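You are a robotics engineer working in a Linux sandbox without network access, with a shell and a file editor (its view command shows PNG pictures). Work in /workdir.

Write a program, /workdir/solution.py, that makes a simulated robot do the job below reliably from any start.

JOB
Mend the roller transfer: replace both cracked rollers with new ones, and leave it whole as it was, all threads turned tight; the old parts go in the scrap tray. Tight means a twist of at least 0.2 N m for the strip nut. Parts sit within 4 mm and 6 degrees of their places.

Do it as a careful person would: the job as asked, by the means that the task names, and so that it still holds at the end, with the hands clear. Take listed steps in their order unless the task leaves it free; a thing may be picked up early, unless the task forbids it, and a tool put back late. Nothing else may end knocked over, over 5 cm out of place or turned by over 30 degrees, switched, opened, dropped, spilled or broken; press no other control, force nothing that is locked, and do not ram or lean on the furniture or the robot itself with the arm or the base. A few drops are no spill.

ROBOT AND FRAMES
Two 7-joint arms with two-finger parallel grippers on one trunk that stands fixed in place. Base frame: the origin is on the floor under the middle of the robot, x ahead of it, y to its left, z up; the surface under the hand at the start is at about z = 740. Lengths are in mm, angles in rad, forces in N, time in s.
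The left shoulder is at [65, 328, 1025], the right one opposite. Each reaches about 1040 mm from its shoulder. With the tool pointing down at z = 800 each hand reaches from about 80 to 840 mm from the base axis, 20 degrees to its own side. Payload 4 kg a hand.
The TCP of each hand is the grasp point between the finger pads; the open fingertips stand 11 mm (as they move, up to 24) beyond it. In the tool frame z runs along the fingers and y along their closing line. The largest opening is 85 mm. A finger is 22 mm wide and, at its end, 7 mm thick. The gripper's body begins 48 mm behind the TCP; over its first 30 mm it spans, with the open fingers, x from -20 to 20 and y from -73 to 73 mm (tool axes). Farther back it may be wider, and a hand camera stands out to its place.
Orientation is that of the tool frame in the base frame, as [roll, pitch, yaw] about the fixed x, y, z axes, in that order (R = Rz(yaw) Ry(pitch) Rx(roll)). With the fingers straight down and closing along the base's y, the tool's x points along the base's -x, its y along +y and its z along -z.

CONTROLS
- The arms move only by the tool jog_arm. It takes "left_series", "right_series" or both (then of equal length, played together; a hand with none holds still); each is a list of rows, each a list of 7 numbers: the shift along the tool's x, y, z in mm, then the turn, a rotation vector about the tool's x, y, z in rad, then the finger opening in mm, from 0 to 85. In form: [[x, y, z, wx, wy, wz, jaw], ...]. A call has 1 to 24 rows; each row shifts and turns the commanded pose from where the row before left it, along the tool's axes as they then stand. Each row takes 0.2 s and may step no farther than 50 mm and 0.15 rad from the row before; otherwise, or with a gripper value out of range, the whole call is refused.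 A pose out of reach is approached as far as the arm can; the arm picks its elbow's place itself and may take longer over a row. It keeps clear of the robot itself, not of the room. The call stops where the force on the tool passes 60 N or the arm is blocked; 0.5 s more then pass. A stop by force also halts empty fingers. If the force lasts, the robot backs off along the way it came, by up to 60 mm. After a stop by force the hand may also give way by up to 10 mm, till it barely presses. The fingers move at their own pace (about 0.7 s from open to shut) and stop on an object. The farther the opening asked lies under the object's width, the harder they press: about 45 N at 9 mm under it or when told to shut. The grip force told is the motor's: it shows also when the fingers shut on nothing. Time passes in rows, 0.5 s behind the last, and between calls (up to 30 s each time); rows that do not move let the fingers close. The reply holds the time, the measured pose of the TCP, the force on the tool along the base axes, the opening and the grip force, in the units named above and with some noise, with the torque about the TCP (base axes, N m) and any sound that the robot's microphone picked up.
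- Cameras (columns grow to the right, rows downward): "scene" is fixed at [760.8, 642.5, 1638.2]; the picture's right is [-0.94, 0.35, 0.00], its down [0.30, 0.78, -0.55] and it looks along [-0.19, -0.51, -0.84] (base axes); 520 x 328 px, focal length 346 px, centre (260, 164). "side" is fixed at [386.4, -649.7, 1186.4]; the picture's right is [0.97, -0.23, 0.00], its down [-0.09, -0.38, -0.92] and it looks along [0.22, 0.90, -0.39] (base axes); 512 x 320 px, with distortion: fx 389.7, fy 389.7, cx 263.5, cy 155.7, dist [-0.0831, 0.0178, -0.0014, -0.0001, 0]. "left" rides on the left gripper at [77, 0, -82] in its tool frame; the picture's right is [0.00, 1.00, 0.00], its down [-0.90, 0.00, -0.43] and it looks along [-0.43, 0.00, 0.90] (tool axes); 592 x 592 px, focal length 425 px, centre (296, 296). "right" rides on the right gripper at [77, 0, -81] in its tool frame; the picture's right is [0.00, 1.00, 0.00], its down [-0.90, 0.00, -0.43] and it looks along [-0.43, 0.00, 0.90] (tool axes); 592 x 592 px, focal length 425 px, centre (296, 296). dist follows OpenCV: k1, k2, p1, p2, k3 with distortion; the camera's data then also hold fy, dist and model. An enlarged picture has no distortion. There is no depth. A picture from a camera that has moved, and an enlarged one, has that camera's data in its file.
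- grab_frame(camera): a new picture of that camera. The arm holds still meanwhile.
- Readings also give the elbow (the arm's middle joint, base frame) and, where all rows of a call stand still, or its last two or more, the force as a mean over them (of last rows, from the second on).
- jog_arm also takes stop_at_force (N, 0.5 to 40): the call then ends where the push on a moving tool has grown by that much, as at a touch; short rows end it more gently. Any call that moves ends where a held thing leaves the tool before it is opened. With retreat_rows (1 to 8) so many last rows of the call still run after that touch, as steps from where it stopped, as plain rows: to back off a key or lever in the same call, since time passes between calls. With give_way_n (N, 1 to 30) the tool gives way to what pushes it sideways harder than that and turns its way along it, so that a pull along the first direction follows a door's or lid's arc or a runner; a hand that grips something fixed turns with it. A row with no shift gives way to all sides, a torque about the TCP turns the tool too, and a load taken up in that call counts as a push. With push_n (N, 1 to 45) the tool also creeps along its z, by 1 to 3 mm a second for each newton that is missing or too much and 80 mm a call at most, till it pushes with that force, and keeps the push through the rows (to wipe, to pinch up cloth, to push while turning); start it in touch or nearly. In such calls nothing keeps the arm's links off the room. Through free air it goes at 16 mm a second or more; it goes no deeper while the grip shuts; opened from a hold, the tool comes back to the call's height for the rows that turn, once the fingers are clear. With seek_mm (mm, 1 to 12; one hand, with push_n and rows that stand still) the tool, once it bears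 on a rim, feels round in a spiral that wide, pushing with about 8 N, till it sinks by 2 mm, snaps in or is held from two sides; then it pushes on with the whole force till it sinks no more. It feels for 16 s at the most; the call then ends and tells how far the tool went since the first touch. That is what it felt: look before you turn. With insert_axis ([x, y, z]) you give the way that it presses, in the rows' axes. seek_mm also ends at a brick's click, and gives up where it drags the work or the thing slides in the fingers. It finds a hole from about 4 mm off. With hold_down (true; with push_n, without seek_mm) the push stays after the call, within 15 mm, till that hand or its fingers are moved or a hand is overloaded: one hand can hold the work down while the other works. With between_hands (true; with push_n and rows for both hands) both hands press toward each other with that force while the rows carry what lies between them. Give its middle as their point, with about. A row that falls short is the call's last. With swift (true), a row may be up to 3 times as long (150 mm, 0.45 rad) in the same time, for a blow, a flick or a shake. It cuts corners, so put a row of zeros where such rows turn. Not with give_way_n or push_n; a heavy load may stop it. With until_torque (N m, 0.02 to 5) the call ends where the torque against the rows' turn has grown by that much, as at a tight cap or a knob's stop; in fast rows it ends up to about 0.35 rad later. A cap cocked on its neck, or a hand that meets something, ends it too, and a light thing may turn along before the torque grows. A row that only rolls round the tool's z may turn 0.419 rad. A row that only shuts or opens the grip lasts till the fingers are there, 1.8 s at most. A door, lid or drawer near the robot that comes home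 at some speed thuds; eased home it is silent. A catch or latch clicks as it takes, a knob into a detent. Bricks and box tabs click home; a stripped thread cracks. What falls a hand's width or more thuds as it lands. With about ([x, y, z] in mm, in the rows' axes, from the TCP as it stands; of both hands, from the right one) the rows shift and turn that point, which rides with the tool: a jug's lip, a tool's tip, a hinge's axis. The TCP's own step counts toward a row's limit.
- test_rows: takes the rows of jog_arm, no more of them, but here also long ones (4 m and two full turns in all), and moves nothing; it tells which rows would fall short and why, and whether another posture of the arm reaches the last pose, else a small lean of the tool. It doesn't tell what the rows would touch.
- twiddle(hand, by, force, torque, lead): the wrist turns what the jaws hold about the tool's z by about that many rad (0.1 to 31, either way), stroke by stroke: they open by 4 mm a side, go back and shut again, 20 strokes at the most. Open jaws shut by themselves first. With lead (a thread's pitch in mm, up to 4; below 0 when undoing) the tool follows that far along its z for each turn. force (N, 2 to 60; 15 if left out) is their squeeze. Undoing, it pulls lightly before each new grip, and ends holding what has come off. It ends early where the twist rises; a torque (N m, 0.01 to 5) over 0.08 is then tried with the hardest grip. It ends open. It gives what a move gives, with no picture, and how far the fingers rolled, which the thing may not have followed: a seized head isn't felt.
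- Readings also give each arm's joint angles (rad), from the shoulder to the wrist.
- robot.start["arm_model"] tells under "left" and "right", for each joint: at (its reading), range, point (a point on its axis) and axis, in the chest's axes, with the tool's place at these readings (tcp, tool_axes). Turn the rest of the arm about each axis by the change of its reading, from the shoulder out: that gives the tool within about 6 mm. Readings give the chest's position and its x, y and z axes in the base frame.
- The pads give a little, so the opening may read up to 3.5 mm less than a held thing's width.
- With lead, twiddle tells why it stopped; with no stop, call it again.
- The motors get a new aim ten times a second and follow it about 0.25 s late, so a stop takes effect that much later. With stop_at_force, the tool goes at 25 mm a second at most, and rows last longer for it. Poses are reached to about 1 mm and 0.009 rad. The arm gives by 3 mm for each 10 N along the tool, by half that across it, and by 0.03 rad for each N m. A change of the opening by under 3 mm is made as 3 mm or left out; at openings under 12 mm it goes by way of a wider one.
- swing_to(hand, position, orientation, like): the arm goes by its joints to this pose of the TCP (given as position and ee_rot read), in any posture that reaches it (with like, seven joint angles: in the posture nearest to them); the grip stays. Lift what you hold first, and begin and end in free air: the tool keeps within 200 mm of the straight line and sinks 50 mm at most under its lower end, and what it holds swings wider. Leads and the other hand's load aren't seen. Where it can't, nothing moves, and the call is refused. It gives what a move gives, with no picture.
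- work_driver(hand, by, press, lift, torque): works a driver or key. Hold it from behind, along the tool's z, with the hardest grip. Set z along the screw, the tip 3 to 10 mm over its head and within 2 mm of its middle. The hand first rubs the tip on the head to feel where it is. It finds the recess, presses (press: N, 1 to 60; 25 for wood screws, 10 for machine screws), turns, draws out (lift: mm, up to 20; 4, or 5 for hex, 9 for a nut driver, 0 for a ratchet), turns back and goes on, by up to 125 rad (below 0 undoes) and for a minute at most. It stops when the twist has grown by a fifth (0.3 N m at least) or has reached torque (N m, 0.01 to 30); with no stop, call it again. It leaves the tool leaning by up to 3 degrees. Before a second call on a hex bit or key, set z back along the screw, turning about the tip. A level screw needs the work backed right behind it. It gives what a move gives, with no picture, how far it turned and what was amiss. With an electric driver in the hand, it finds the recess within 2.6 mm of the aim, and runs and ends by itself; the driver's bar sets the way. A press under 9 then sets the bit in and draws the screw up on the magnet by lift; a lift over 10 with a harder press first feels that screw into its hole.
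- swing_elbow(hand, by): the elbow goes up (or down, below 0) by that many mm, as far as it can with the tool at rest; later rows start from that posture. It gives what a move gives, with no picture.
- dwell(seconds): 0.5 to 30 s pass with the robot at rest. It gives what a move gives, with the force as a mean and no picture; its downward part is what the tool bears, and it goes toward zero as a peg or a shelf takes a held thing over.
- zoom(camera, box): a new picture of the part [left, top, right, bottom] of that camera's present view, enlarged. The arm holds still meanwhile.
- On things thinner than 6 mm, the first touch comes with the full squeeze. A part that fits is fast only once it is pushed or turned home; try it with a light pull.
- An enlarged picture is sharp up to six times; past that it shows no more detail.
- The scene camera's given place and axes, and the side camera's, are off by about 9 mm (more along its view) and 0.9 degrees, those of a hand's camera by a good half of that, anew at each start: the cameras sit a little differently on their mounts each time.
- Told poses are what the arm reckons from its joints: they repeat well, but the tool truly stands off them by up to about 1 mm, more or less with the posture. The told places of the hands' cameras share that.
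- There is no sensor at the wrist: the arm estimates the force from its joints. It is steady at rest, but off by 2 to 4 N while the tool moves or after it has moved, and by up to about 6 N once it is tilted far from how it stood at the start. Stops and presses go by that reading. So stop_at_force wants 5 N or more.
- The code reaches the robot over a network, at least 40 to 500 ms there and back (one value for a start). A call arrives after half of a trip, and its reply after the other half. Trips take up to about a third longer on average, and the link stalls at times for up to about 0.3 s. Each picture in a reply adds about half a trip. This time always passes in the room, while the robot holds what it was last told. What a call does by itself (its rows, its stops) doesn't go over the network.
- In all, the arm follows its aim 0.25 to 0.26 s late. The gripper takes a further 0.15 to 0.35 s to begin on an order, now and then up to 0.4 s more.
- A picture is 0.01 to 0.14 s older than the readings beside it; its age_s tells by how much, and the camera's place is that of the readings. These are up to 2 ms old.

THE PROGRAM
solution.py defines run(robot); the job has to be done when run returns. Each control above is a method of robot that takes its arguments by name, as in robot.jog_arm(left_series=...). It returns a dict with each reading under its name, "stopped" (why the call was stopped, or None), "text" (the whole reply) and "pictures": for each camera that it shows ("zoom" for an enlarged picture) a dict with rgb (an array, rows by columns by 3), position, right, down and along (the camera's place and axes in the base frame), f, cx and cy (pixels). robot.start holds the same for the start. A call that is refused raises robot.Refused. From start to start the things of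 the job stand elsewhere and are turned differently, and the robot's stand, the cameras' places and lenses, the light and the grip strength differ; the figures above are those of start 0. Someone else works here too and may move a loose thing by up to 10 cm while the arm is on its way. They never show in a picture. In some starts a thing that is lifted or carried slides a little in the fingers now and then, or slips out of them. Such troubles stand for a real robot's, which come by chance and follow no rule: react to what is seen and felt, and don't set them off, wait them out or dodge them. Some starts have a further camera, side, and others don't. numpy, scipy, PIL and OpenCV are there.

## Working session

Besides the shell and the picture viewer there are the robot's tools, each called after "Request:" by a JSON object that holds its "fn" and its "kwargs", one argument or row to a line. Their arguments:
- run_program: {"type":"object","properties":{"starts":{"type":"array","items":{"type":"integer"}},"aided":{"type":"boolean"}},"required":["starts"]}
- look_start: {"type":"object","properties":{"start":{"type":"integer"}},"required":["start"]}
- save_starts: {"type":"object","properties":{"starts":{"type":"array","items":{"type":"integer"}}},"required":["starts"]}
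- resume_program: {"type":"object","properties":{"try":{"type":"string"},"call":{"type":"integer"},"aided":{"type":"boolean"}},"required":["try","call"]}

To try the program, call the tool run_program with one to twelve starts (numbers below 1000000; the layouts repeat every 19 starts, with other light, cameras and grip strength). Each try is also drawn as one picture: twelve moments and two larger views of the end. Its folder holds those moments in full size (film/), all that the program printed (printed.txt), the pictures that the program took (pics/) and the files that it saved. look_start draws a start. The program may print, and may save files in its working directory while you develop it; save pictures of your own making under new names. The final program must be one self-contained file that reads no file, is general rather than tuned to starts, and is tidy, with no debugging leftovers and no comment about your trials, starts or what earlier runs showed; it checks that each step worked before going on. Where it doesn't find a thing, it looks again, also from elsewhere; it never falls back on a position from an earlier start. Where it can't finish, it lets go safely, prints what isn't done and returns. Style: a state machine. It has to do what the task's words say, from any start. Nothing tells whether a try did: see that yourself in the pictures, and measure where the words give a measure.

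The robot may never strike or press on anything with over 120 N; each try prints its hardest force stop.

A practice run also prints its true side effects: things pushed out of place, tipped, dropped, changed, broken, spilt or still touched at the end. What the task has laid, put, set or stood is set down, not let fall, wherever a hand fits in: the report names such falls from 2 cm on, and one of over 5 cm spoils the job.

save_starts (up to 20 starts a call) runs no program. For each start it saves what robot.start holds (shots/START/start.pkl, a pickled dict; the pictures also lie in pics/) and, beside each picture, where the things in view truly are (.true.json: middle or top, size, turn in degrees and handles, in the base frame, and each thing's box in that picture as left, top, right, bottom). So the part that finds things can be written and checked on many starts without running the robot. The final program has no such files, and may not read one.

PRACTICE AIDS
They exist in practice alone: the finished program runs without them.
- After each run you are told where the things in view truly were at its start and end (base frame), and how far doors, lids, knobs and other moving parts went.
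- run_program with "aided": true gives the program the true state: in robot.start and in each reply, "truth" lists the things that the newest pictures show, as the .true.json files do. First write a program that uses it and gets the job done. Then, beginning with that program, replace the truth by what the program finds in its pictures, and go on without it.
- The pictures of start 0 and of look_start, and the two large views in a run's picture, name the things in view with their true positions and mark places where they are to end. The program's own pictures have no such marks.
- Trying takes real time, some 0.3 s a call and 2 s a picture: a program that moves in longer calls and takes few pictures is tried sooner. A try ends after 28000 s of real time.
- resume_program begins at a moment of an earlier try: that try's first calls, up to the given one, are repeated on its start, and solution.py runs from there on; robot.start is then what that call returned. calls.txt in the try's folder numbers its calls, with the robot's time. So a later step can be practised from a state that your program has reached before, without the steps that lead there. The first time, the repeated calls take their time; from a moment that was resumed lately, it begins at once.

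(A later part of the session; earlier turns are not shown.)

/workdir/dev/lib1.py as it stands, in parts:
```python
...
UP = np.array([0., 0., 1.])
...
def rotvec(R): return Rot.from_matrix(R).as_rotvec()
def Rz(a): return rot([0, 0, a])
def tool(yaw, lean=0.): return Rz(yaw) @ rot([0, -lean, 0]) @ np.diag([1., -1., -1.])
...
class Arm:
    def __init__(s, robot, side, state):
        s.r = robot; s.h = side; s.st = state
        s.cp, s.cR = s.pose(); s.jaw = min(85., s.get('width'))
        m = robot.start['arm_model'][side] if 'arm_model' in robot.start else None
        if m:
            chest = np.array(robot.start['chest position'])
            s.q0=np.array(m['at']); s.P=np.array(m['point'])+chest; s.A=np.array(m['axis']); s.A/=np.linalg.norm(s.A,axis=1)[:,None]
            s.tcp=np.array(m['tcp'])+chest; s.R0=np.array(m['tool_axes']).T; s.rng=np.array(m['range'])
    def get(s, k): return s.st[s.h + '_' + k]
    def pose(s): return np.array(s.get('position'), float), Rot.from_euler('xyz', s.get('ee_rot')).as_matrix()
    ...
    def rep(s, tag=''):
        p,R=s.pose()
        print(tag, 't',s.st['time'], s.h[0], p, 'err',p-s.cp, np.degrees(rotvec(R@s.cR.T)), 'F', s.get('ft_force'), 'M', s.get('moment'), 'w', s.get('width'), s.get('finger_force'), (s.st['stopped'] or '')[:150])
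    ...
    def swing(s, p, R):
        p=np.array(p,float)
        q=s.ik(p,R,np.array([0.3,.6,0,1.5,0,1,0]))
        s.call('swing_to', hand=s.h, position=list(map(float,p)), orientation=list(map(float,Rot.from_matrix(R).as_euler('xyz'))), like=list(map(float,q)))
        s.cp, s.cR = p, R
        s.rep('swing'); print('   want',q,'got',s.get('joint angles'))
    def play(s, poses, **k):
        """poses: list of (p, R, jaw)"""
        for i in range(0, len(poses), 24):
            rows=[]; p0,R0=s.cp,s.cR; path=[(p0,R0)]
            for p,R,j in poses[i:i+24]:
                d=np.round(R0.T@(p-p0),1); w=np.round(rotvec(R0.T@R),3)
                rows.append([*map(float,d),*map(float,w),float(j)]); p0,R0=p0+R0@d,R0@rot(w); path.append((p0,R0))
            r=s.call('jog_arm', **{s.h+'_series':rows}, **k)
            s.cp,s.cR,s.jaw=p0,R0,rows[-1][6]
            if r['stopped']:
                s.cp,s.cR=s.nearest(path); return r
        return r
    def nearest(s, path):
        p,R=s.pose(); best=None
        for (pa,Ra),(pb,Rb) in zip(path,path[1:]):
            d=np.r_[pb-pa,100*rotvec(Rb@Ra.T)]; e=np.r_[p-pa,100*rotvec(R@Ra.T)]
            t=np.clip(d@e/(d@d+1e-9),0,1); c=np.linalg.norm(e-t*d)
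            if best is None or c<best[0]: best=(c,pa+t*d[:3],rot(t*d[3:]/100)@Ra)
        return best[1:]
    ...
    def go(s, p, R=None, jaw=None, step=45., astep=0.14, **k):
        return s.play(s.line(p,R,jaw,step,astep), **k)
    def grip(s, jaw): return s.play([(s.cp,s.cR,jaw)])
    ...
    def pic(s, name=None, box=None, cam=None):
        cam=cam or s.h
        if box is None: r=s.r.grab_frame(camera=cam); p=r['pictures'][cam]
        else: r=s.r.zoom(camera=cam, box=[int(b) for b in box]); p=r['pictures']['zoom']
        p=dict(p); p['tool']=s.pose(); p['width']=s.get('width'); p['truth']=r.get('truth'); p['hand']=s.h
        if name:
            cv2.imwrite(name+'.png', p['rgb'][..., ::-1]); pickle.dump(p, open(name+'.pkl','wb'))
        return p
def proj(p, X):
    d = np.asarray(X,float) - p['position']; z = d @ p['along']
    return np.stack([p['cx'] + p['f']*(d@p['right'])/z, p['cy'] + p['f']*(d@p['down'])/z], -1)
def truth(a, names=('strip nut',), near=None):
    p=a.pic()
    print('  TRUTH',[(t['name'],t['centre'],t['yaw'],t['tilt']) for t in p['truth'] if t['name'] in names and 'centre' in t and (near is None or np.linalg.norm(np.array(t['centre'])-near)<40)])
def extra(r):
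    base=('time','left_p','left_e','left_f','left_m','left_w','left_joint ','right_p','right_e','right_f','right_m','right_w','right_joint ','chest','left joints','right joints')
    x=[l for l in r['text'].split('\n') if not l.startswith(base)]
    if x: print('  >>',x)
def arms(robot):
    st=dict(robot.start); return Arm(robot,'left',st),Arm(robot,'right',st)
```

```bash
cd /workdir; cat >> dev/lib1.py <<'EOF'
def spin(a,c,ang,dz=0.,jaw=None,frm=None,astep=0.44):
    p,R,j=frm or (a.cp,a.cR,a.jaw); j=j if jaw is None else jaw
    n=int(max(1,np.ceil(abs(ang)/astep)))
    return [(c+Rz(ang*t)@(p-c)+UP*dz*t, Rz(ang*t)@R, j) for t in np.arange(1,n+1)/n]
def undo(a,c,head,lean,half):
    T=tool(head-half,lean); p=c-T[:,2]*20
    a.go(p+UP*60,T,jaw=40); a.go(p)
    for i in range(40):
        P=[(a.cp,a.cR,0)]
        P+=spin(a,c,2*half,half/np.pi,frm=P[-1])
        z=P[-1][0][2]
        P+=[(P[-1][0]+UP*4,P[-1][1],0)]
        r=a.play(P,swift=True); a.rep('undo %d'%i)
        if a.pose()[0][2]-z>3: break
        P=[(a.cp-UP*4,a.cR,0),(a.cp-UP*4,a.cR,36)]
        P+=spin(a,c,-2*half,frm=P[-1])
        a.play(P,swift=True)
    a.go(a.cp+UP*25)
def zoom_at(a,X,half,name):
    p,R=a.pose(); cam=dict(position=p+R@[77,0,-82],right=R@[0,1,0],down=R@[-.902,0,-.431],along=R@[-.431,0,.902],f=424.8,cx=296,cy=296)
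    u=np.clip(proj(cam,X),half,592-half); return a.pic(name,[u[0]-half,u[1]-half,u[0]+half,u[1]+half])
EOF
cat dev/lib1.py > solution.py; cat >> solution.py <<'EOF'
def run(robot):
    t0=time.time()
    L,R=arms(robot)
    nuts=sorted([np.array(t['centre']) for t in robot.start['truth'] if t['name']=='strip nut'],key=lambda c:c[0])
    O=(nuts[0]+nuts[1])/2; O[2]=0
    R.go([350,-450,1050])
    L.swing(O+[0,0,1000],tool(0,0.2))
    for k,(d,yaw,lean) in enumerate([([0,0,1000],0,.2),([0,0,950],0,0.45),([30,0,930],0,0),([-20,0,930],1.2,0),([-20,0,930],-1.5,0),([0,0,930],-1.5,.5),([0,0,930],1.2,.5),([0,80,880],0,.4),([-30,-80,880],0,.4)]):
        L.go(O+d,tool(yaw,lean)); L.pic('cal%d'%k)
    for k,n in enumerate(nuts):
        c=n.copy(); c[2]=806
        head=np.arctan2(c[1]-330,c[0]-60)
        undo(L,c,head,0,2.2)
        L.go(L.cp+UP*15,tool(0,0)); L.pic('held%d'%k); zoom_at(L,L.cp-UP*17,60,'heldz%d'%k)
        q=np.array([O[0]-170+50*k,O[1]+200,790.])
        L.go(np.r_[q[:2],L.cp[2]]); L.go(q); L.go(q-UP*30,step=3,stop_at_force=6); L.rep('down'); L.grip(45); L.go(L.cp+UP*50); L.pic('park%d'%k)
        L.go(L.cp+UP*60)
    for k,n in enumerate(nuts):
        T=tool(-np.pi/2,0.3); c=n.copy(); c[2]=793
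        p=c-T[:,2]*20
        L.go(p+UP*60,T,jaw=28); L.pic('sa%d'%k); zoom_at(L,c,60,'saz%d'%k); L.go(p); L.rep('strip'); L.grip(0); L.rep('grip'); L.pic('sg%d'%k)
        L.go(L.cp+UP*8,step=2); L.rep('lift'); L.go(L.cp+UP*30,step=4); L.rep('lift'); L.pic('sh%d'%k)
        q=np.array([O[0]-200+50*k,L.cp[1],L.cp[2]]); L.go(q); q[2]=775; L.go(q); L.go(q-UP*20,step=3,stop_at_force=6); L.rep('down'); L.grip(35); L.go(L.cp+UP*50); L.pic('sp%d'%k)
        L.go(L.cp+UP*60)
    for k,(d,yaw,lean) in enumerate([([0,0,950],0,0.45),([0,0,860],0,0),([-69,0,870],0,.5),([-69,100,850],1.2,0),([-60,66,850],0,0),([-60,66,850],0,.6),([-69,0,850],-1.5,0),([-150,60,950],0,.45)]):
        L.go(O+d,tool(yaw,lean)); L.pic('bare%d'%k)
        if k in(1,4):
            zoom_at(L,O+[-69,0,795],55,'barez%d_stud'%k); zoom_at(L,O+[-69,66,782],55,'barez%d_slot'%k); zoom_at(L,O+[-69,135,790],55,'barez%d_pin'%k)
    print('wall',time.time()-t0)
EOF
```

```text
(no output)
```

Request:
{"fn": "run_program", "kwargs": {
  "starts": [2,9,4],
  "aided": true
}}

```text
start 2: the program ran to its end; ended at 312 s after 134 calls; force stops 3, the hardest at 79 N; side effects: none; picture: runs/009_start2/film.png
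truly, at the start (base frame, mm): white roller middle [570.0, 160.0, 777.0], turned -90.0 degrees; white roller middle [600.0, -213.0, 765.0], turned -90.0 degrees; white roller middle [570.0, 72.0, 777.0], turned -90.0 degrees; white roller middle [570.0, 28.0, 777.0], turned -90.0 degrees; white roller middle [600.0, -266.0, 765.0], turned -90.0 degrees; white roller middle [570.0, -60.0, 777.0], turned -90.0 degrees; guide strip middle [501.0, 50.0, 792.0], turned -90.0 degrees; guide strip middle [639.0, 50.0, 792.0], turned -90.0 degrees; strip nut middle [501.0, 50.0, 805.0], turned -90.0 degrees; strip nut middle [639.0, 50.0, 805.0], turned -90.0 degrees; cracked roller middle [570.0, 116.0, 777.0], turned -90.0 degrees; cracked roller middle [570.0, -16.0, 777.0], turned -90.0 degrees; scrap tray top [511.0, 361.0, 744.0], turned -60.0 degrees; scrap tray middle [511.0, 361.0, 760.0], turned -60.0 degrees
truly, at the end (base frame, mm): white roller middle [570.0, 160.0, 777.0], turned -90.0 degrees; white roller middle [600.0, -213.0, 765.0], turned -90.0 degrees; white roller middle [570.0, 72.0, 777.0], turned -90.0 degrees; white roller middle [570.0, 28.0, 777.0], turned -90.0 degrees; white roller middle [600.0, -266.0, 765.0], turned -90.0 degrees; white roller middle [570.0, -60.0, 777.0], turned -90.0 degrees; guide strip middle [500.0, 50.0, 792.0], turned -90.0 degrees; guide strip middle [639.0, 50.0, 792.0], turned -90.0 degrees; strip nut middle [399.0, 250.0, 747.0], turned -111.0 degrees; strip nut middle [421.0, 229.0, 747.0], turned -7.0 degrees; cracked roller middle [570.0, 116.0, 777.0], turned -90.0 degrees; cracked roller middle [570.0, -16.0, 777.0], turned -90.0 degrees; scrap tray top [512.0, 361.0, 744.0], turned -60.0 degrees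; scrap tray middle [512.0, 361.0, 760.0], turned -60.0 degrees
 204.9 l [638.9  50.7 830.1] err [-0.18  0.74 -4.14] [0.1  0.05 0.36] F [-0.9, -0.4, -8.9] M [0.15, -0.37, -0.03] w 25.6 37.9 
undo 6 t 215.5 l [638.9  50.5 831.5] err [-0.15  0.54 -3.44] [-0.   -0.04  0.19] F [0.2, 1.3, -9.0] M [-0.16, -0.22, -0.11] w 23.9 37.3 
undo 7 t 226.2 l [639.   50.1 831.6] err [-0.05  0.14 -4.04] [0.21 0.06 0.24] F [-0.2, 0.9, -9.6] M [-0.14, -0.35, -0.16] w 25.6 37.9 
undo 8 t 237.6 l [638.9  50.5 836.1] err [-0.15  0.54 -0.24] [-0.1  -0.12  0.36] F [-1.4, 1.1, -1.1] M [-0.03, -0.15, -0.12] w 25.2 37.6 
down t 247.5 l [450.8 249.8 803.7] err [ 0.8  -0.22 13.71] [ 0.32 -0.41  0.65] F [-2.6, 3.2, 0.9] M [-0.2, -0.32, -0.05] w 25.2 37.7 stopped in row 3 (left hand): the force on the tool changed by as much as was asked; the commanded pose now lies on the row's line, as far along as th
strip t 256.6 l [501.3  55.7 824.8] err [ 0.25 -0.18 12.67] [-0.22  0.05  0.22] F [-0.1, 0.3, -1.5] M [0.04, 0.08, -0.03] w 28.0 0.0 
grip t 258.0 l [501.   55.9 824.7] err [-0.05  0.02 12.57] [-0.22 -0.06  0.25] F [-0.6, 0.6, -0.5] M [0.17, 0.13, 0.03] w 5.6 38.2 
lift t 259.8 l [501.1  55.9 824.7] err [0.06 0.06 4.6 ] [-0.1   0.05  0.28] F [3.2, -1.8, -16.3] M [0.02, -0.07, 0.0] w 5.6 37.2 
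lift t 262.0 l [501.3  55.6 824.8] err [  0.28  -0.22 -25.35] [0.81 1.   0.51] F [19.8, -12.9, -44.6] M [-0.12, -0.44, 0.01] w 5.6 37.4 
down t 265.9 l [495.9  55.8 824.5] err [ 11.94   0.01 -16.16] [ -0.06 -13.79   6.14] F [0.3, 1.6, 1.2] M [-0.24, 0.06, -0.22] w 7.6 37.5 stopped in row 3 (left hand): the force on the tool changed by as much as was asked; the commanded pose now lies on the row's line, as far along as th
strip t 273.7 l [652.5  71.5 837.1] err [13.53 15.59 24.98] [ -0.35 -14.55   5.78] F [-1.4, 0.4, 1.2] M [0.16, -0.11, -0.09] w 27.6 0.0 
grip t 275.9 l [653.2  72.1 835.6] err [14.23 16.19 23.48] [ -0.24 -14.55   5.76] F [-1.8, 0.8, 1.2] M [0.08, -0.14, -0.06] w 0.0 30.5 
lift t 277.6 l [650.9  71.3 844.2] err [11.93 15.44 24.11] [ -0.25 -14.6    5.66] F [-2.6, 1.0, -0.1] M [-0.11, -0.33, -0.15] w 0.0 29.9 
lift t 279.8 l [642.9  71.4 873. ] err [ 3.95 15.55 22.86] [ -0.25 -14.6    5.66] F [-0.9, 2.7, 0.6] M [-0.27, -0.03, -0.27] w 0.0 30.9 
down t 284.4 l [445.7  49.8 766.7] err [25.7  -6.05  0.09] [ -0.08 -14.61   5.64] F [-3.2, 1.9, 0.6] M [-0.06, -0.32, -0.04] w 0.0 0.1 stopped in row 2 (left hand): the force on the tool changed by as much as was asked; the commanded pose now lies on the row's line, as far along as th
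wall 346.01430559158325

start 9: the program ran to its end; ended at 332 s after 136 calls; force stops 0; side effects: none; picture: runs/009_start9/film.png
truly, at the start (base frame, mm): white roller middle [570.0, 260.0, 777.0], turned -90.0 degrees; white roller middle [600.0, -113.0, 765.0], turned -90.0 degrees; white roller middle [570.0, 172.0, 777.0], turned -90.0 degrees; white roller middle [570.0, 128.0, 777.0], turned -90.0 degrees; white roller middle [600.0, -166.0, 765.0], turned -90.0 degrees; white roller middle [570.0, 40.0, 777.0], turned -90.0 degrees; guide strip middle [501.0, 150.0, 792.0], turned -90.0 degrees; guide strip middle [639.0, 150.0, 792.0], turned -90.0 degrees; strip nut middle [501.0, 150.0, 805.0], turned -90.0 degrees; strip nut middle [639.0, 150.0, 805.0], turned -90.0 degrees; cracked roller middle [570.0, 216.0, 777.0], turned -90.0 degrees; cracked roller middle [570.0, 84.0, 777.0], turned -90.0 degrees; scrap tray top [570.0, 470.0, 744.0], turned -71.0 degrees; scrap tray middle [570.0, 470.0, 760.0], turned -71.0 degrees
truly, at the end (base frame, mm): white roller middle [570.0, 260.0, 777.0], turned -90.0 degrees; white roller middle [600.0, -113.0, 765.0], turned -90.0 degrees; white roller middle [570.0, 172.0, 777.0], turned -90.0 degrees; white roller middle [570.0, 128.0, 777.0], turned -90.0 degrees; white roller middle [600.0, -166.0, 765.0], turned -90.0 degrees; white roller middle [570.0, 40.0, 777.0], turned -90.0 degrees; guide strip middle [370.0, 149.0, 746.0], turned -90.0 degrees; guide strip middle [420.0, 149.0, 746.0], turned -90.0 degrees; strip nut middle [397.0, 363.0, 747.0], turned 170.0 degrees; strip nut middle [450.0, 349.0, 747.0], turned -112.0 degrees; cracked roller middle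 [570.0, 216.0, 777.0], turned -90.0 degrees; cracked roller middle [570.0, 84.0, 777.0], turned -90.0 degrees; scrap tray top [570.0, 470.0, 744.0], turned -71.0 degrees; scrap tray middle [570.0, 470.0, 760.0], turned -71.0 degrees; leaflet middle [856.0, 166.0, 873.0], turned -90.0 degrees
0.06, -0.06, 0.05] w 23.9 39.7 
undo 5 t 217.1 l [638.8 150.7 830.3] err [-0.14  0.68 -3.9 ] [0.15 0.08 0.41] F [2.2, -2.3, -8.2] M [0.36, 0.06, 0.08] w 26.0 39.3 
undo 6 t 227.8 l [639.  150.2 830.9] err [ 0.06  0.18 -4.  ] [0.22 0.05 0.3 ] F [1.6, -1.4, -10.6] M [0.12, 0.08, 0.07] w 23.9 39.8 
undo 7 t 238.6 l [639.1 150.2 832.3] err [ 0.16  0.18 -3.3 ] [0.15 0.09 0.41] F [0.0, -0.9, -4.8] M [0.1, -0.19, 0.18] w 26.0 39.6 
undo 8 t 249.2 l [638.6 150.2 835.5] err [-0.34  0.18 -0.8 ] [ 0.   -0.03  0.3 ] F [-1.7, -0.4, -1.5] M [0.08, -0.09, -0.06] w 23.9 39.0 
down t 262.2 l [449.5 349.9 768. ] err [-0.48 -0.06 -0.  ] [-0.1   0.12  0.3 ] F [0.2, -1.6, 1.8] M [0.31, 0.12, 0.1] w 23.9 39.5 stopped in row 10 (left hand): the force on the tool changed by as much as was asked; the commanded pose now lies on the row's line, as far along as t
strip t 271.4 l [501.5 155.4 812.1] err [ 0.46 -0.52  0.02] [0.03 0.18 0.18] F [-2.1, -1.5, 1.2] M [0.22, -0.26, 0.27] w 28.0 0.1 
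grip t 273.0 l [501.3 155.5 812.3] err [ 0.26 -0.42  0.22] [0.03 0.07 0.21] F [-2.4, -1.4, 0.7] M [0.17, -0.3, 0.28] w 14.0 39.8 
lift t 274.9 l [501.2 155.3 820.2] err [ 0.16 -0.57  0.15] [0.03 0.07 0.21] F [-1.2, -0.8, -2.6] M [-0.06, -0.03, 0.21] w 14.0 39.8 
lift t 277.3 l [501.3 155.3 850.6] err [ 0.25 -0.53  0.51] [0.03 0.07 0.21] F [-2.1, 0.2, -1.6] M [-0.26, -0.22, 0.2] w 14.0 39.5 
down t 282.0 l [369.7 154.5 766.4] err [-0.32 -1.27 -0.03] [-0.03  0.07  0.21] F [0.0, -0.7, -0.4] M [0.03, 0.07, 0.23] w 14.0 39.9 stopped in row 5 (left hand): the force on the tool changed by as much as was asked; the commanded pose now lies on the row's line, as far along as th
strip t 290.2 l [639.7 156.3 811.8] err [ 0.66  0.4  -0.31] [-0.03  0.07  0.21] F [-0.8, -0.5, 0.0] M [-0.02, -0.02, 0.16] w 28.0 0.1 
grip t 291.8 l [639.2 156.3 811.7] err [ 0.16  0.4  -0.41] [-0.14  0.07  0.1 ] F [-1.3, -0.6, 0.5] M [0.01, -0.01, 0.19] w 14.0 40.3 
lift t 293.7 l [639.1 156.5 819.6] err [ 0.06  0.65 -0.48] [-0.03  0.07  0.1 ] F [-1.2, -0.5, -2.3] M [-0.03, -0.03, 0.23] w 14.0 39.9 
lift t 296.1 l [638.5 156.5 850. ] err [-0.55  0.69 -0.13] [-0.03  0.07  0.1 ] F [-0.7, -1.5, -1.6] M [0.09, 0.08, 0.0] w 14.0 39.5 
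down t 301.3 l [420.5 155.5 766.5] err [ 0.48 -0.26  0.  ] [-0.03  0.07  0.21] F [-2.3, -1.0, 2.7] M [0.24, -0.18, 0.32] w 14.0 40.0 stopped in row 5 (left hand): the force on the tool changed by as much as was asked; the commanded pose now lies on the row's line, as far along as th
wall 366.933221578598

start 4: the program ran to its end; ended at 330 s after 134 calls; force stops 0; side effects: none; picture: runs/009_start4/film.png
truly, at the start (base frame, mm): white roller middle [570.0, 160.0, 777.0], turned -90.0 degrees; white roller middle [600.0, -213.0, 765.0], turned -90.0 degrees; white roller middle [570.0, 72.0, 777.0], turned -90.0 degrees; white roller middle [570.0, 28.0, 777.0], turned -90.0 degrees; white roller middle [600.0, -266.0, 765.0], turned -90.0 degrees; white roller middle [570.0, -60.0, 777.0], turned -90.0 degrees; guide strip middle [501.0, 50.0, 792.0], turned -90.0 degrees; guide strip middle [639.0, 50.0, 792.0], turned -90.0 degrees; strip nut middle [501.0, 50.0, 805.0], turned -90.0 degrees; strip nut middle [639.0, 50.0, 805.0], turned -90.0 degrees; cracked roller middle [570.0, 116.0, 777.0], turned -90.0 degrees; cracked roller middle [570.0, -16.0, 777.0], turned -90.0 degrees; scrap tray top [542.0, 356.0, 744.0], turned -71.0 degrees; scrap tray middle [542.0, 356.0, 760.0], turned -71.0 degrees; leaflet middle [891.0, 125.0, 873.0], turned -95.0 degrees
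truly, at the end (base frame, mm): white roller middle [570.0, 160.0, 777.0], turned -90.0 degrees; white roller middle [600.0, -213.0, 765.0], turned -90.0 degrees; white roller middle [570.0, 72.0, 777.0], turned -90.0 degrees; white roller middle [570.0, 28.0, 777.0], turned -90.0 degrees; white roller middle [600.0, -266.0, 765.0], turned -90.0 degrees; white roller middle [570.0, -60.0, 777.0], turned -90.0 degrees; guide strip middle [369.0, 50.0, 746.0], turned -90.0 degrees; guide strip middle [420.0, 49.0, 746.0], turned -90.0 degrees; strip nut middle [398.0, 250.0, 747.0], turned -112.0 degrees; strip nut middle [450.0, 250.0, 747.0], turned -111.0 degrees; cracked roller middle [570.0, 116.0, 777.0], turned -90.0 degrees; cracked roller middle [570.0, -16.0, 777.0], turned -90.0 degrees; scrap tray top [542.0, 356.0, 744.0], turned -71.0 degrees; scrap tray middle [542.0, 356.0, 760.0], turned -71.0 degrees
40.8 
undo 5 t 214.1 l [639.4  49.6 830.3] err [ 0.32 -0.36 -3.94] [-0.19 -0.25  0.42] F [3.9, -2.9, -5.9] M [0.06, -0.41, 0.07] w 25.6 40.5 
undo 6 t 224.9 l [639.7  48.7 831. ] err [ 0.65 -1.26 -3.94] [-0.08 -0.23  0.47] F [4.3, -2.5, -7.3] M [-0.45, -0.11, -0.05] w 24.0 41.2 
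undo 7 t 235.8 l [639.6  49.8 832.1] err [ 0.55 -0.16 -3.54] [-0.08 -0.23  0.42] F [3.0, -1.5, -5.4] M [-0.16, -0.35, -0.07] w 25.6 40.3 
undo 8 t 246.7 l [639.9  49.1 836.1] err [ 0.85 -0.86 -0.24] [-0.1   0.18  0.47] F [0.8, -2.8, -2.5] M [-0.09, -0.04, 0.03] w 24.0 41.1 
down t 258.5 l [449.3 249.9 768. ] err [-0.69 -0.12  0.  ] [ 0.03 -0.12  0.3 ] F [1.6, 0.7, 0.6] M [0.01, 0.38, 0.02] w 24.0 41.1 stopped in row 10 (left hand): the force on the tool changed by as much as was asked; the commanded pose now lies on the row's line, as far along as t
strip t 268.0 l [501.   56.1 812.5] err [-0.04  0.2   0.34] [-0.22 -0.06  0.43] F [-2.2, 0.3, -1.2] M [-0.04, -0.37, 0.22] w 28.1 0.0 
grip t 269.4 l [501.3  55.6 812.5] err [ 0.26 -0.3   0.34] [-0.1  -0.06  0.43] F [-2.1, 0.2, -0.4] M [-0.07, -0.3, 0.15] w 13.9 40.9 
lift t 271.4 l [501.3  56.  820.1] err [ 0.27  0.15 -0.03] [-0.1  -0.11  0.39] F [-1.1, 0.6, -0.9] M [-0.19, -0.18, -0.03] w 13.9 40.6 
lift t 273.8 l [500.8  55.5 850.4] err [-0.21 -0.34  0.23] [-0.1  -0.11  0.39] F [-0.9, -0.1, -2.5] M [-0.13, -0.14, -0.15] w 13.9 40.7 
down t 278.8 l [369.7  55.  766.8] err [-0.26 -0.81  0.02] [-0.1  -0.06  0.43] F [-0.1, 1.2, 0.5] M [-0.06, -0.1, 0.12] w 13.9 41.0 stopped in row 5 (left hand): the force on the tool changed by as much as was asked; the commanded pose now lies on the row's line, as far along as th
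strip t 287.2 l [638.9  56.1 811.9] err [-0.14  0.18 -0.2 ] [-0.1  -0.06  0.43] F [-0.6, 0.5, 0.2] M [0.01, 0.05, 0.22] w 27.6 0.0 
grip t 288.6 l [639.5  56.7 812. ] err [ 0.46  0.78 -0.1 ] [-0.1  -0.17  0.46] F [1.5, -0.3, 2.1] M [0.19, -0.06, 0.16] w 13.9 41.1 
lift t 290.6 l [639.5  56.7 812. ] err [ 0.47  0.82 -8.07] [-0.1  -0.06  0.43] F [5.1, -1.6, -9.9] M [0.09, -0.45, 0.21] w 13.9 40.4 
lift t 293.0 l [638.4  56.  849.1] err [-0.61  0.14 -1.02] [-0.1   0.06  0.39] F [-1.7, 0.4, -0.1] M [0.05, -0.26, 0.21] w 13.9 41.0 
down t 298.2 l [420.3  55.8 767. ] err [ 0.34 -0.06 -0.  ] [-0.1  -0.06  0.43] F [0.2, 0.5, 1.0] M [-0.11, -0.08, 0.09] w 13.9 40.7 stopped in row 5 (left hand): the force on the tool changed by as much as was asked; the commanded pose now lies on the row's line, as far along as th
wall 371.6235280036926
```

```bash
cd /workdir; ls -d runs/* | tail -3
```

```text
runs/009_start2
runs/009_start4
runs/009_start9
```

```bash
cd /workdir; cat > dev/mont.py <<'EOF'
import sys,cv2,numpy as np
# usage: mont.py cols size dir names...
cols=int(sys.argv[1]); size=int(sys.argv[2]); d=sys.argv[3]
ims=[]
for n in sys.argv[4:]:
    im=cv2.imread(f'{d}/{n}.png'); im=cv2.resize(im,(size,int(size*im.shape[0]/im.shape[1])),interpolation=cv2.INTER_AREA); cv2.putText(im,n[-24:],(4,16),0,0.55,(0,255,255),1); ims.append(im)
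while len(ims)%cols: ims.append(np.zeros_like(ims[0]))
cv2.imwrite('v/t.png',np.vstack([np.hstack(ims[i:i+cols]) for i in range(0,len(ims),cols)]))
EOF
python3 dev/mont.py 3 520 runs/009_start4 bare0 bare1 bare5 barez1_stud barez4_slot barez4_pin heldz0 saz0 sh0
```

```text
(no output)
```

View /workdir/v/t.png

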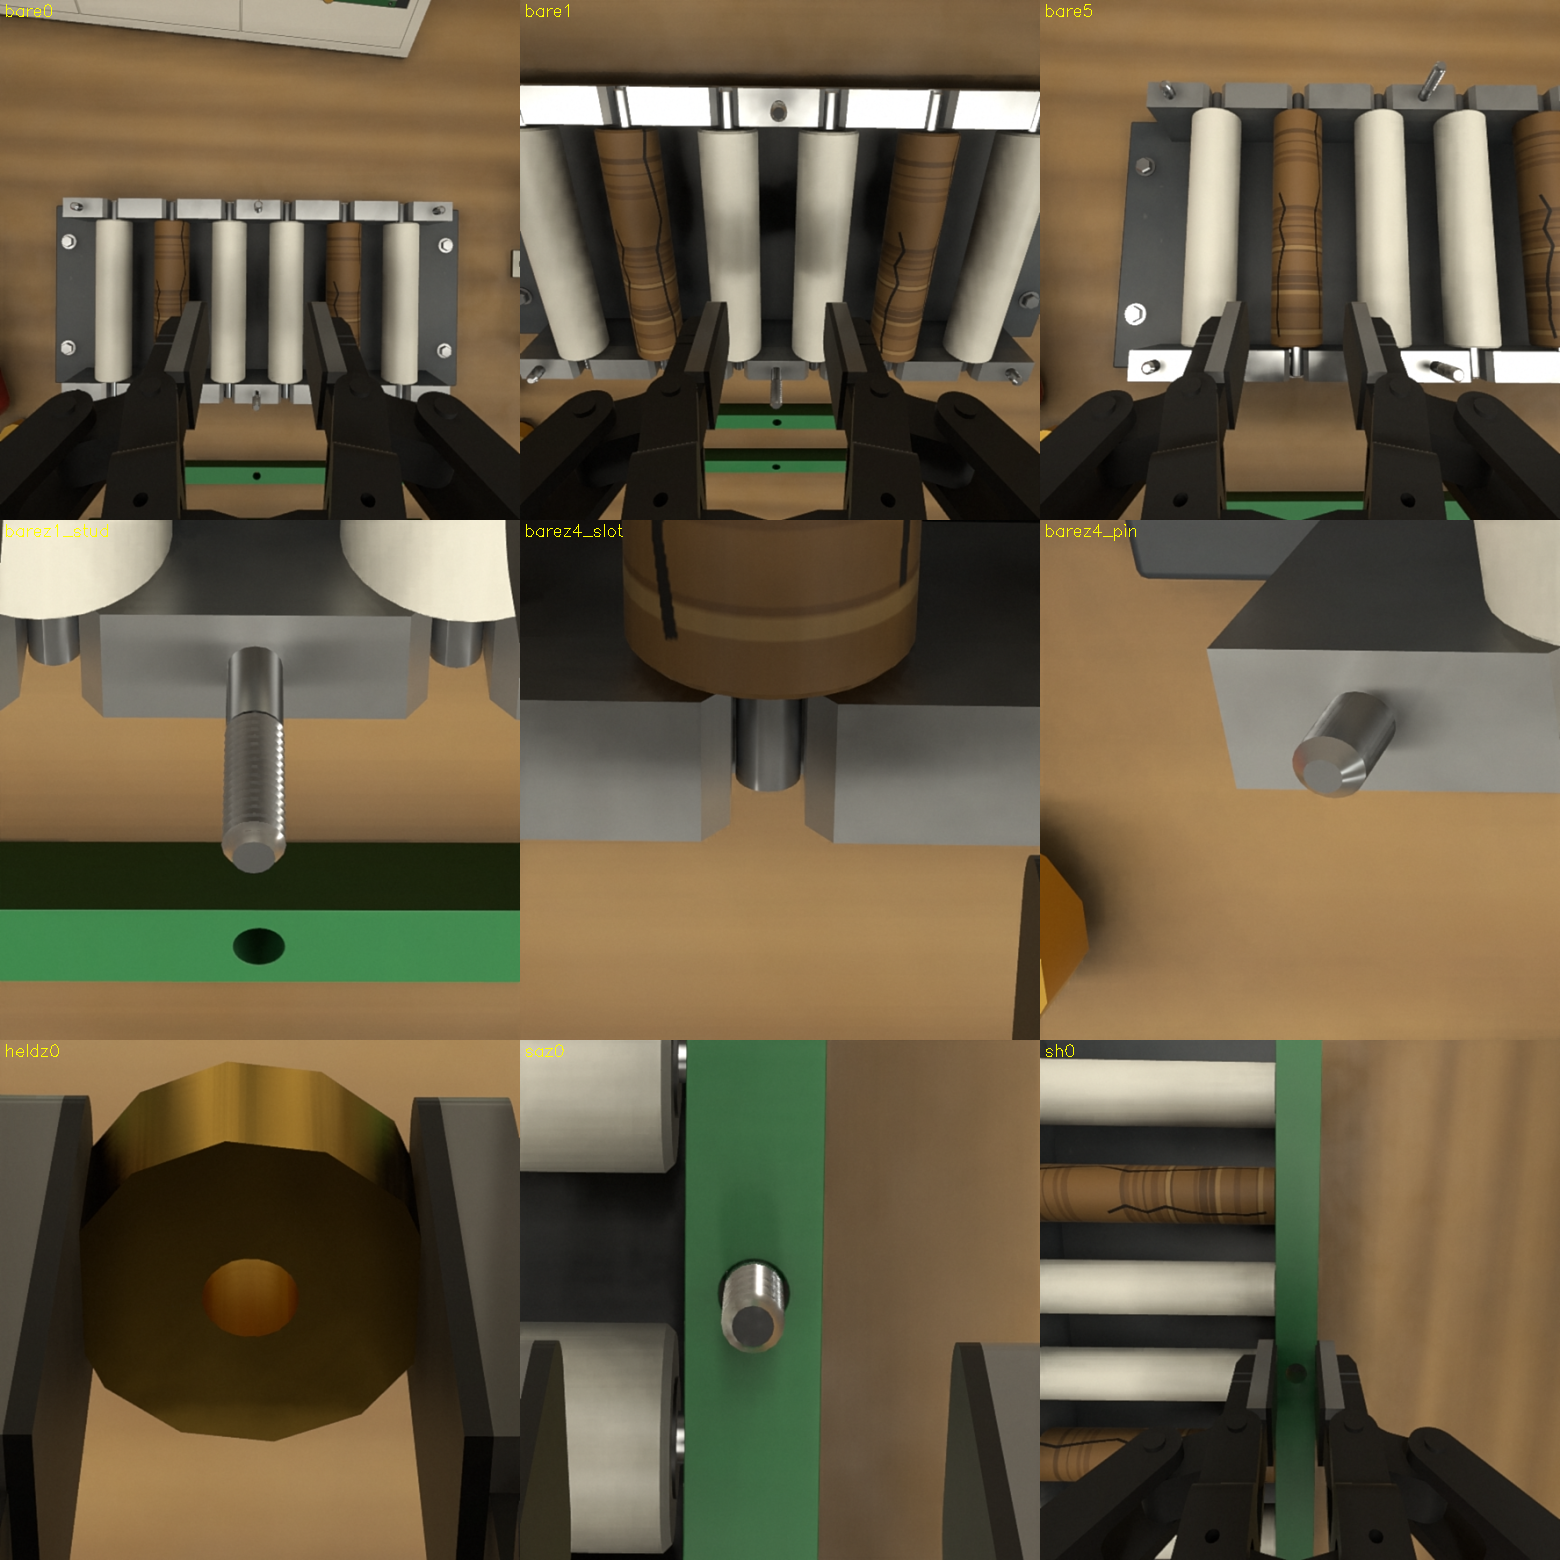

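```bash
cd /workdir; grep -E "^down|^undo [89]" runs/009_start9/printed.txt | cut -c1-140;  grep -E "^down|^undo [89]" runs/009_start2/printed.txt | cut -c1-140; python3 -c "
import pickle
for r in ('009_start9','009_start2'):
  for n in ['held0','park0','held1','park1','sp0','bare7']:
    p=pickle.load(open(f'runs/{r}/{n}.pkl','rb')); print(r,n,p['tool'][0],[(t['centre'],t['yaw'],t['tilt']) for t in p['truth'] if t['name']=='strip nut'])
"; python3 dev/mont.py 3 520 runs 009_start9/held0 009_start9/park0 009_start9/park1 009_start9/bare7 009_start2/park1 009_start4/bare7
```

```text
undo 8 t 129.0 l [500.9 150.6 835.2] err [-0.09  0.62 -1.07] [ 0.13 -0.06  0.24] F [-1.3, 1.5, -2.5] M [0.28, -0.04, 0.06] w 23.9 40.3 
undo 9 t 138.9 l [501.3 149.6 837.1] err [ 0.31 -0.38  0.13] [ 0.13 -0.06  0.24] F [-0.8, -0.6, -1.4] M [0.13, 0.03, 0.08] w 26.0 40.2 
down t 149.1 l [399.2 349.4 778.7] err [-0.84 -0.58 -0.  ] [0.08 0.23 0.12] F [0.3, -1.2, 1.0] M [0.14, 0.2, 0.15] w 0.0 29.8 stopped in row
undo 8 t 249.2 l [638.6 150.2 835.5] err [-0.34  0.18 -0.8 ] [ 0.   -0.03  0.3 ] F [-1.7, -0.4, -1.5] M [0.08, -0.09, -0.06] w 23.9 39.0 
down t 262.2 l [449.5 349.9 768. ] err [-0.48 -0.06 -0.  ] [-0.1   0.12  0.3 ] F [0.2, -1.6, 1.8] M [0.31, 0.12, 0.1] w 23.9 39.5 stopped in
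down t 282.0 l [369.7 154.5 766.4] err [-0.32 -1.27 -0.03] [-0.03  0.07  0.21] F [0.0, -0.7, -0.4] M [0.03, 0.07, 0.23] w 14.0 39.9 stopped 
down t 301.3 l [420.5 155.5 766.5] err [ 0.48 -0.26  0.  ] [-0.03  0.07  0.21] F [-2.3, -1.0, 2.7] M [0.24, -0.18, 0.32] w 14.0 40.0 stopped
undo 8 t 127.3 l [500.7  49.8 835.8] err [-0.26 -0.15 -0.52] [-0.01 -0.03  0.36] F [-3.0, 1.3, -2.6] M [-0.07, -0.41, -0.1] w 23.9 37.8 
down t 137.2 l [398.9 249.5 767.6] err [-1.1  -0.48  0.  ] [-0.1  -0.01  0.13] F [-1.0, 1.1, 0.3] M [-0.06, -0.11, -0.02] w 23.9 37.5 stoppe
undo 8 t 237.6 l [638.9  50.5 836.1] err [-0.15  0.54 -0.24] [-0.1  -0.12  0.36] F [-1.4, 1.1, -1.1] M [-0.03, -0.15, -0.12] w 25.2 37.6 
down t 247.5 l [450.8 249.8 803.7] err [ 0.8  -0.22 13.71] [ 0.32 -0.41  0.65] F [-2.6, 3.2, 0.9] M [-0.2, -0.32, -0.05] w 25.2 37.7 stopped
down t 265.9 l [495.9  55.8 824.5] err [ 11.94   0.01 -16.16] [ -0.06 -13.79   6.14] F [0.3, 1.6, 1.2] M [-0.24, 0.06, -0.22] w 7.6 37.5 sto
down t 284.4 l [445.7  49.8 766.7] err [25.7  -6.05  0.09] [ -0.08 -14.61   5.64] F [-3.2, 1.9, 0.6] M [-0.06, -0.32, -0.04] w 0.0 0.1 stopp
009_start9 held0 [501.  149.9 876.7] [([501.0, 149.0, 857.0], 140.0, 0), ([639.0, 150.0, 805.0], -90.0, 0)]
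009_start9 park0 [399.6 349.4 829.4] [([397.0, 363.0, 747.0], 170.0, 0), ([639.0, 150.0, 805.0], -90.0, 0)]
009_start9 held1 [638.9 150.9 876.3] [([397.0, 363.0, 747.0], 170.0, 0), ([639.0, 150.0, 856.0], -112.0, 0)]
009_start9 park1 [448.6 349.6 818.4] [([397.0, 363.0, 747.0], 170.0, 0), ([450.0, 349.0, 747.0], -112.0, 0)]
009_start9 sp0 [370.3 155.3 816.9] [([397.0, 363.0, 747.0], 170.0, 0), ([450.0, 349.0, 747.0], -112.0, 0)]
009_start9 bare7 [420.2 209.8 950.1] [([397.0, 363.0, 747.0], 170.0, 0), ([450.0, 349.0, 747.0], -112.0, 0)]
009_start2 held0 [501.1  49.7 875.9] [([501.0, 50.0, 856.0], -111.0, 0), ([639.0, 50.0, 805.0], -90.0, 0)]
009_start2 park0 [399.4 249.5 818.2] [([399.0, 250.0, 747.0], -111.0, 0), ([639.0, 50.0, 805.0], -90.0, 0)]
009_start2 held1 [639.4  50.7 877.2] [([399.0, 250.0, 747.0], -111.0, 0), ([639.0, 51.0, 857.0], -104.0, 0)]
009_start2 park1 [449.4 249.2 852.7] [([399.0, 250.0, 747.0], -111.0, 0), ([421.0, 229.0, 747.0], -7.0, 180)]
009_start2 sp0 [483.8  55.4 873.6] [([399.0, 250.0, 747.0], -111.0, 0), ([421.0, 229.0, 747.0], -7.0, 180)]
009_start2 bare7 [393.9 101.7 943. ] [([399.0, 250.0, 747.0], -111.0, 0), ([421.0, 229.0, 747.0], -7.0, 180)]
```

View /workdir/v/t.png

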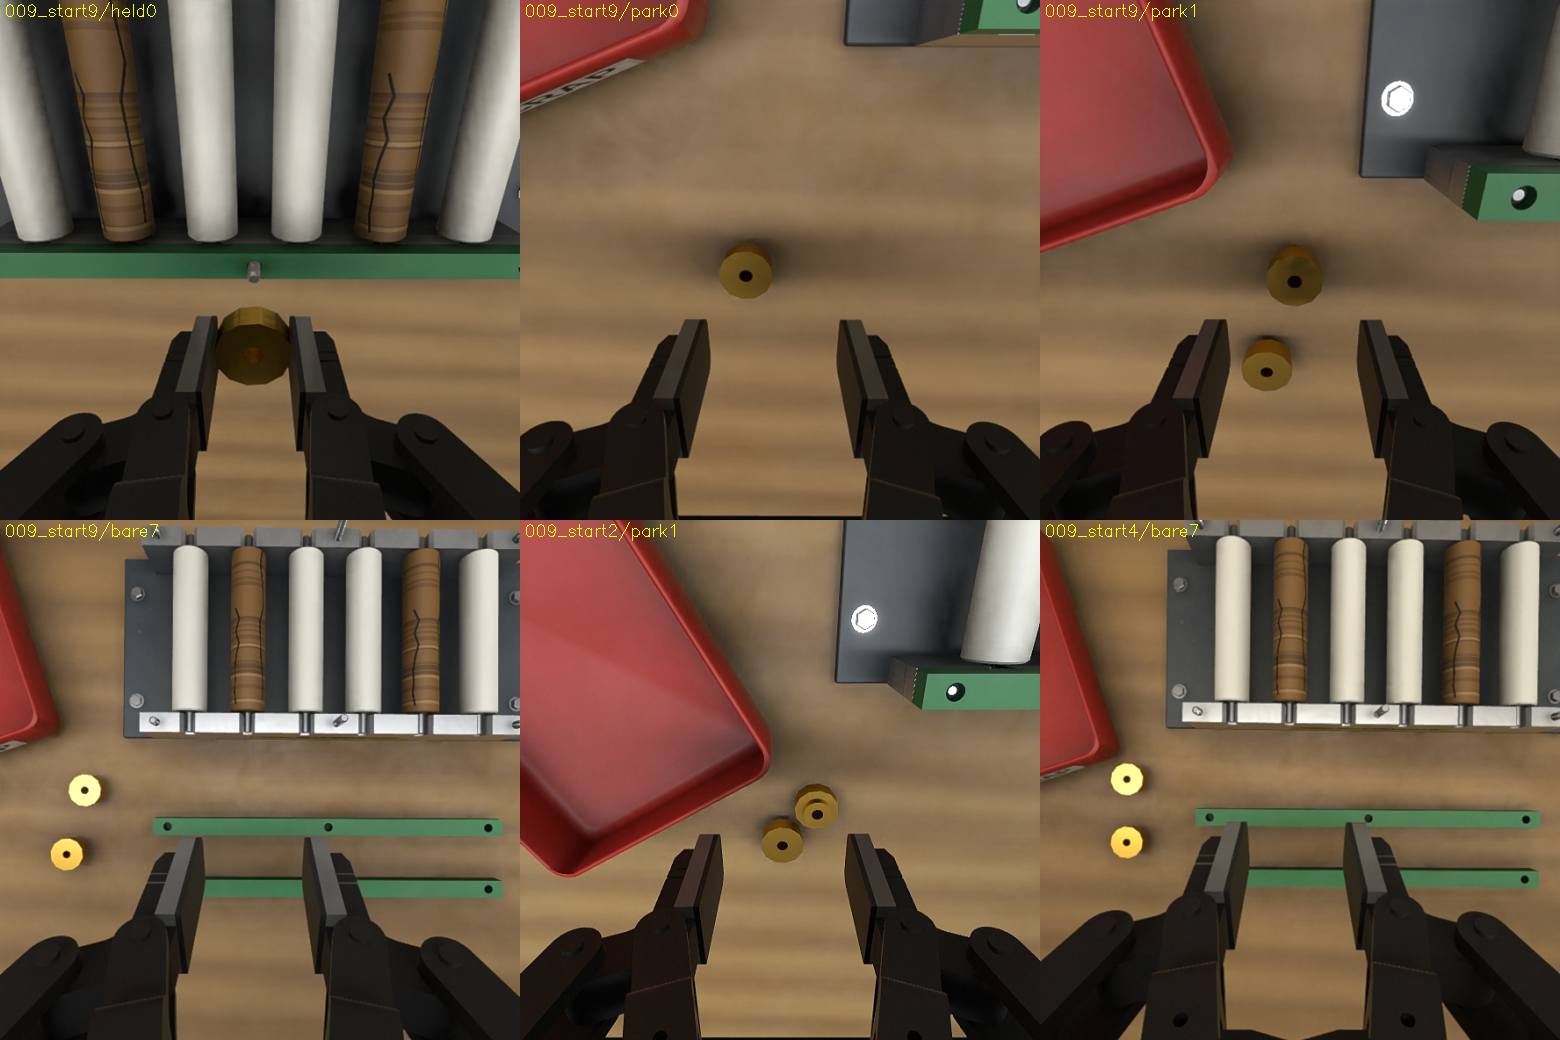

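```bash
cd /workdir; python3 - <<'EOF'
s=open('dev/lib1.py').read()
s=s.replace("""            if r['stopped']:
                s.cp,s.cR=s.nearest(path); return r
""","""            if r['stopped']: s.cp,s.cR=s.nearest(path)
            p,R=s.pose()
            if np.linalg.norm(p-s.cp)>3+0.8*np.linalg.norm(s.get('ft_force')) or np.linalg.norm(rotvec(R@s.cR.T))>0.03+0.05*np.linalg.norm(s.get('moment')):
                print('   RESYNC',p-s.cp); s.cp,s.cR=p,R
            if r['stopped']: extra(r); return r
""")
s=s.replace("""        m = robot.start['arm_model'][side] if 'arm_model' in robot.start else None
""","""        m = (robot.start if 'arm_model' in robot.start else pickle.load(open('/workdir/shots/0/start.pkl','rb')))['arm_model'][side]
""")
s=s.replace("print('  >>',x)","print('  >>',str(x)[:170])")
s+='''
def arms(robot):
    st=dict(robot.start)
    if 'left_position' not in st: st.update(robot.dwell(seconds=0.5))
    robot.start.setdefault('chest position',st['chest position'])
    return Arm(robot,'left',st),Arm(robot,'right',st)
def lean_for(a,c,yaw,D=700,lo=0.):
    sh=a.P[0].copy(); sh[2]=1025
    for lean in np.arange(lo,0.8,0.02):
        if np.linalg.norm(c-tool(yaw,lean)[:,2]*330-sh)<D: break
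    return lean
'''
open('dev/lib1.py','w').write(s)
EOF
cat dev/lib1.py > solution.py; cat >> solution.py <<'EOF'
def run(robot):
    t0=time.time()
    L,R=arms(robot)
    O=np.array([570.,50,0]); tray=np.array([542.,356,0]); ty=np.radians(-71+90)
    for k,y in enumerate((66,-66)):
        c=O+[0,y,777]; T=tool(0,lean_for(L,c,0)); p=c-T[:,2]*18
        L.go(p+UP*80,T,jaw=37); L.pic('ca%d'%k); L.go(p,stop_at_force=10); L.rep('roller'); L.grip(0); L.rep('grip')
        L.go(p+UP*15,step=4); L.rep('lift'); L.go(p+UP*60); L.pic('ch%d'%k)
        T2=tool(ty+np.pi/2-np.pi,0.2); q=tray+Rz(ty)@[0,0,0]+Rz(ty+np.pi/2)@[0,25-50*k,0]+[0,0,757]; p2=q-T2[:,2]*18
        L.go(p2+UP*80,T2); L.pic('ct%d'%k); L.go(p2+UP*8); L.go(p2-UP*8,step=3,stop_at_force=6); L.rep('down'); L.grip(36); L.go(p2+UP*90); L.pic('cd%d'%k)
    L.go([450,400,1000],tool(0,0))
    R.swing(O+[0,-250,1000],tool(0,0.2))
    for k,y in enumerate((66,-66)):
        c=O+[30,-263.5-52.5*k,765]; T=tool(0,lean_for(R,c,0)); p=c-T[:,2]*18
        R.go(p+UP*100,T,jaw=40); R.pic('na%d'%k); R.go(p+UP*30); R.go(p,stop_at_force=10); R.rep('new'); R.grip(0); R.rep('grip'); R.go(p+UP*15,step=4); R.rep('lift'); R.go(p+UP*75); R.pic('nh%d'%k)
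        c=O+[0,y,777]; T2=tool(0,lean_for(R,c,0)); print('lean',lean_for(R,c,0)); T2=T; p=c-T2[:,2]*18+[1.0*k,2*k,0]
        R.go(p+UP*60,T2); R.pic('nb%d'%k); R.go(p+UP*22); R.pic('nc%d'%k); R.go(p-UP*4,step=2,stop_at_force=8); R.rep('in'); R.grip(37); R.go(p+UP*70); R.pic('nd%d'%k)
    R.go([350,-450,1050])
    for k,(src,x) in enumerate((([420,49.5,746],69),([369,50,746],-69))):
        T=tool(-np.pi/2,0.3); c=np.array(src)+UP; p=c-T[:,2]*20
        L.go(p+UP*100,T,jaw=30); L.pic('ta%d'%k); L.go(p+UP*20); L.go(p,stop_at_force=10); L.grip(0); L.rep('grip'); L.go(p+UP*80); L.pic('th%d'%k)
        p=O+[x,0,793]-T[:,2]*20
        L.go(p+UP*34); L.pic('tb%d'%k); L.go(p-UP*3,step=2,stop_at_force=8); L.rep('in (z should be %.1f)'%p[2]); L.pic('tc%d'%k); truth(L,('guide strip',))
        L.grip(28); L.go(p+UP*60); truth(L,('guide strip',))
    for k,(src,x) in enumerate((([450,250,748],69),([398,250,748],-69))):
        c=O+[x,0,806]; head=np.arctan2(c[1]-330,c[0]-60)
        T=tool(0,0); p=np.array(src)-T[:,2]*20
        L.go(p+UP*100,T,jaw=40); L.pic('ua%d'%k); L.go(p+UP*20); L.go(p,stop_at_force=10); L.grip(0); L.rep('grip'); L.go(p+UP*90)
        T=tool(head+2.2,0); p=c-T[:,2]*20
        L.go(p+UP*35,T); L.pic('ub%d'%k);  L.go(p+UP*16); L.go(p,step=1.5,stop_at_force=6); L.rep('on stud'); L.pic('uc%d'%k)
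        L.go(L.cp-UP*1.5); L.rep('press')
        for i in range(11):
            r=L.play(spin(L,c,-4.4,-0.7,astep=0.15 ),until_torque=0.25); L.rep('do %d'%i); truth(L,near=c)
            if r['stopped']: break
            P=[(L.cp,L.cR,36)]; P+=spin(L,c,4.4,frm=P[-1]); P+=[(P[-1][0],P[-1][1],0)]
            L.play(P,swift=True)
        for i in range(12 if k==0 else 25):
            L.play(spin(L,c,-0.04)); L.rep('  tight %d'%i); extra(L.st)
            if i%3==2: truth(L,near=c)
        L.grip(40); L.go(L.cp+UP*60,tool(0,0)); truth(L,near=c)
    print('wall',time.time()-t0)
EOF
```

```text
(no output)
```

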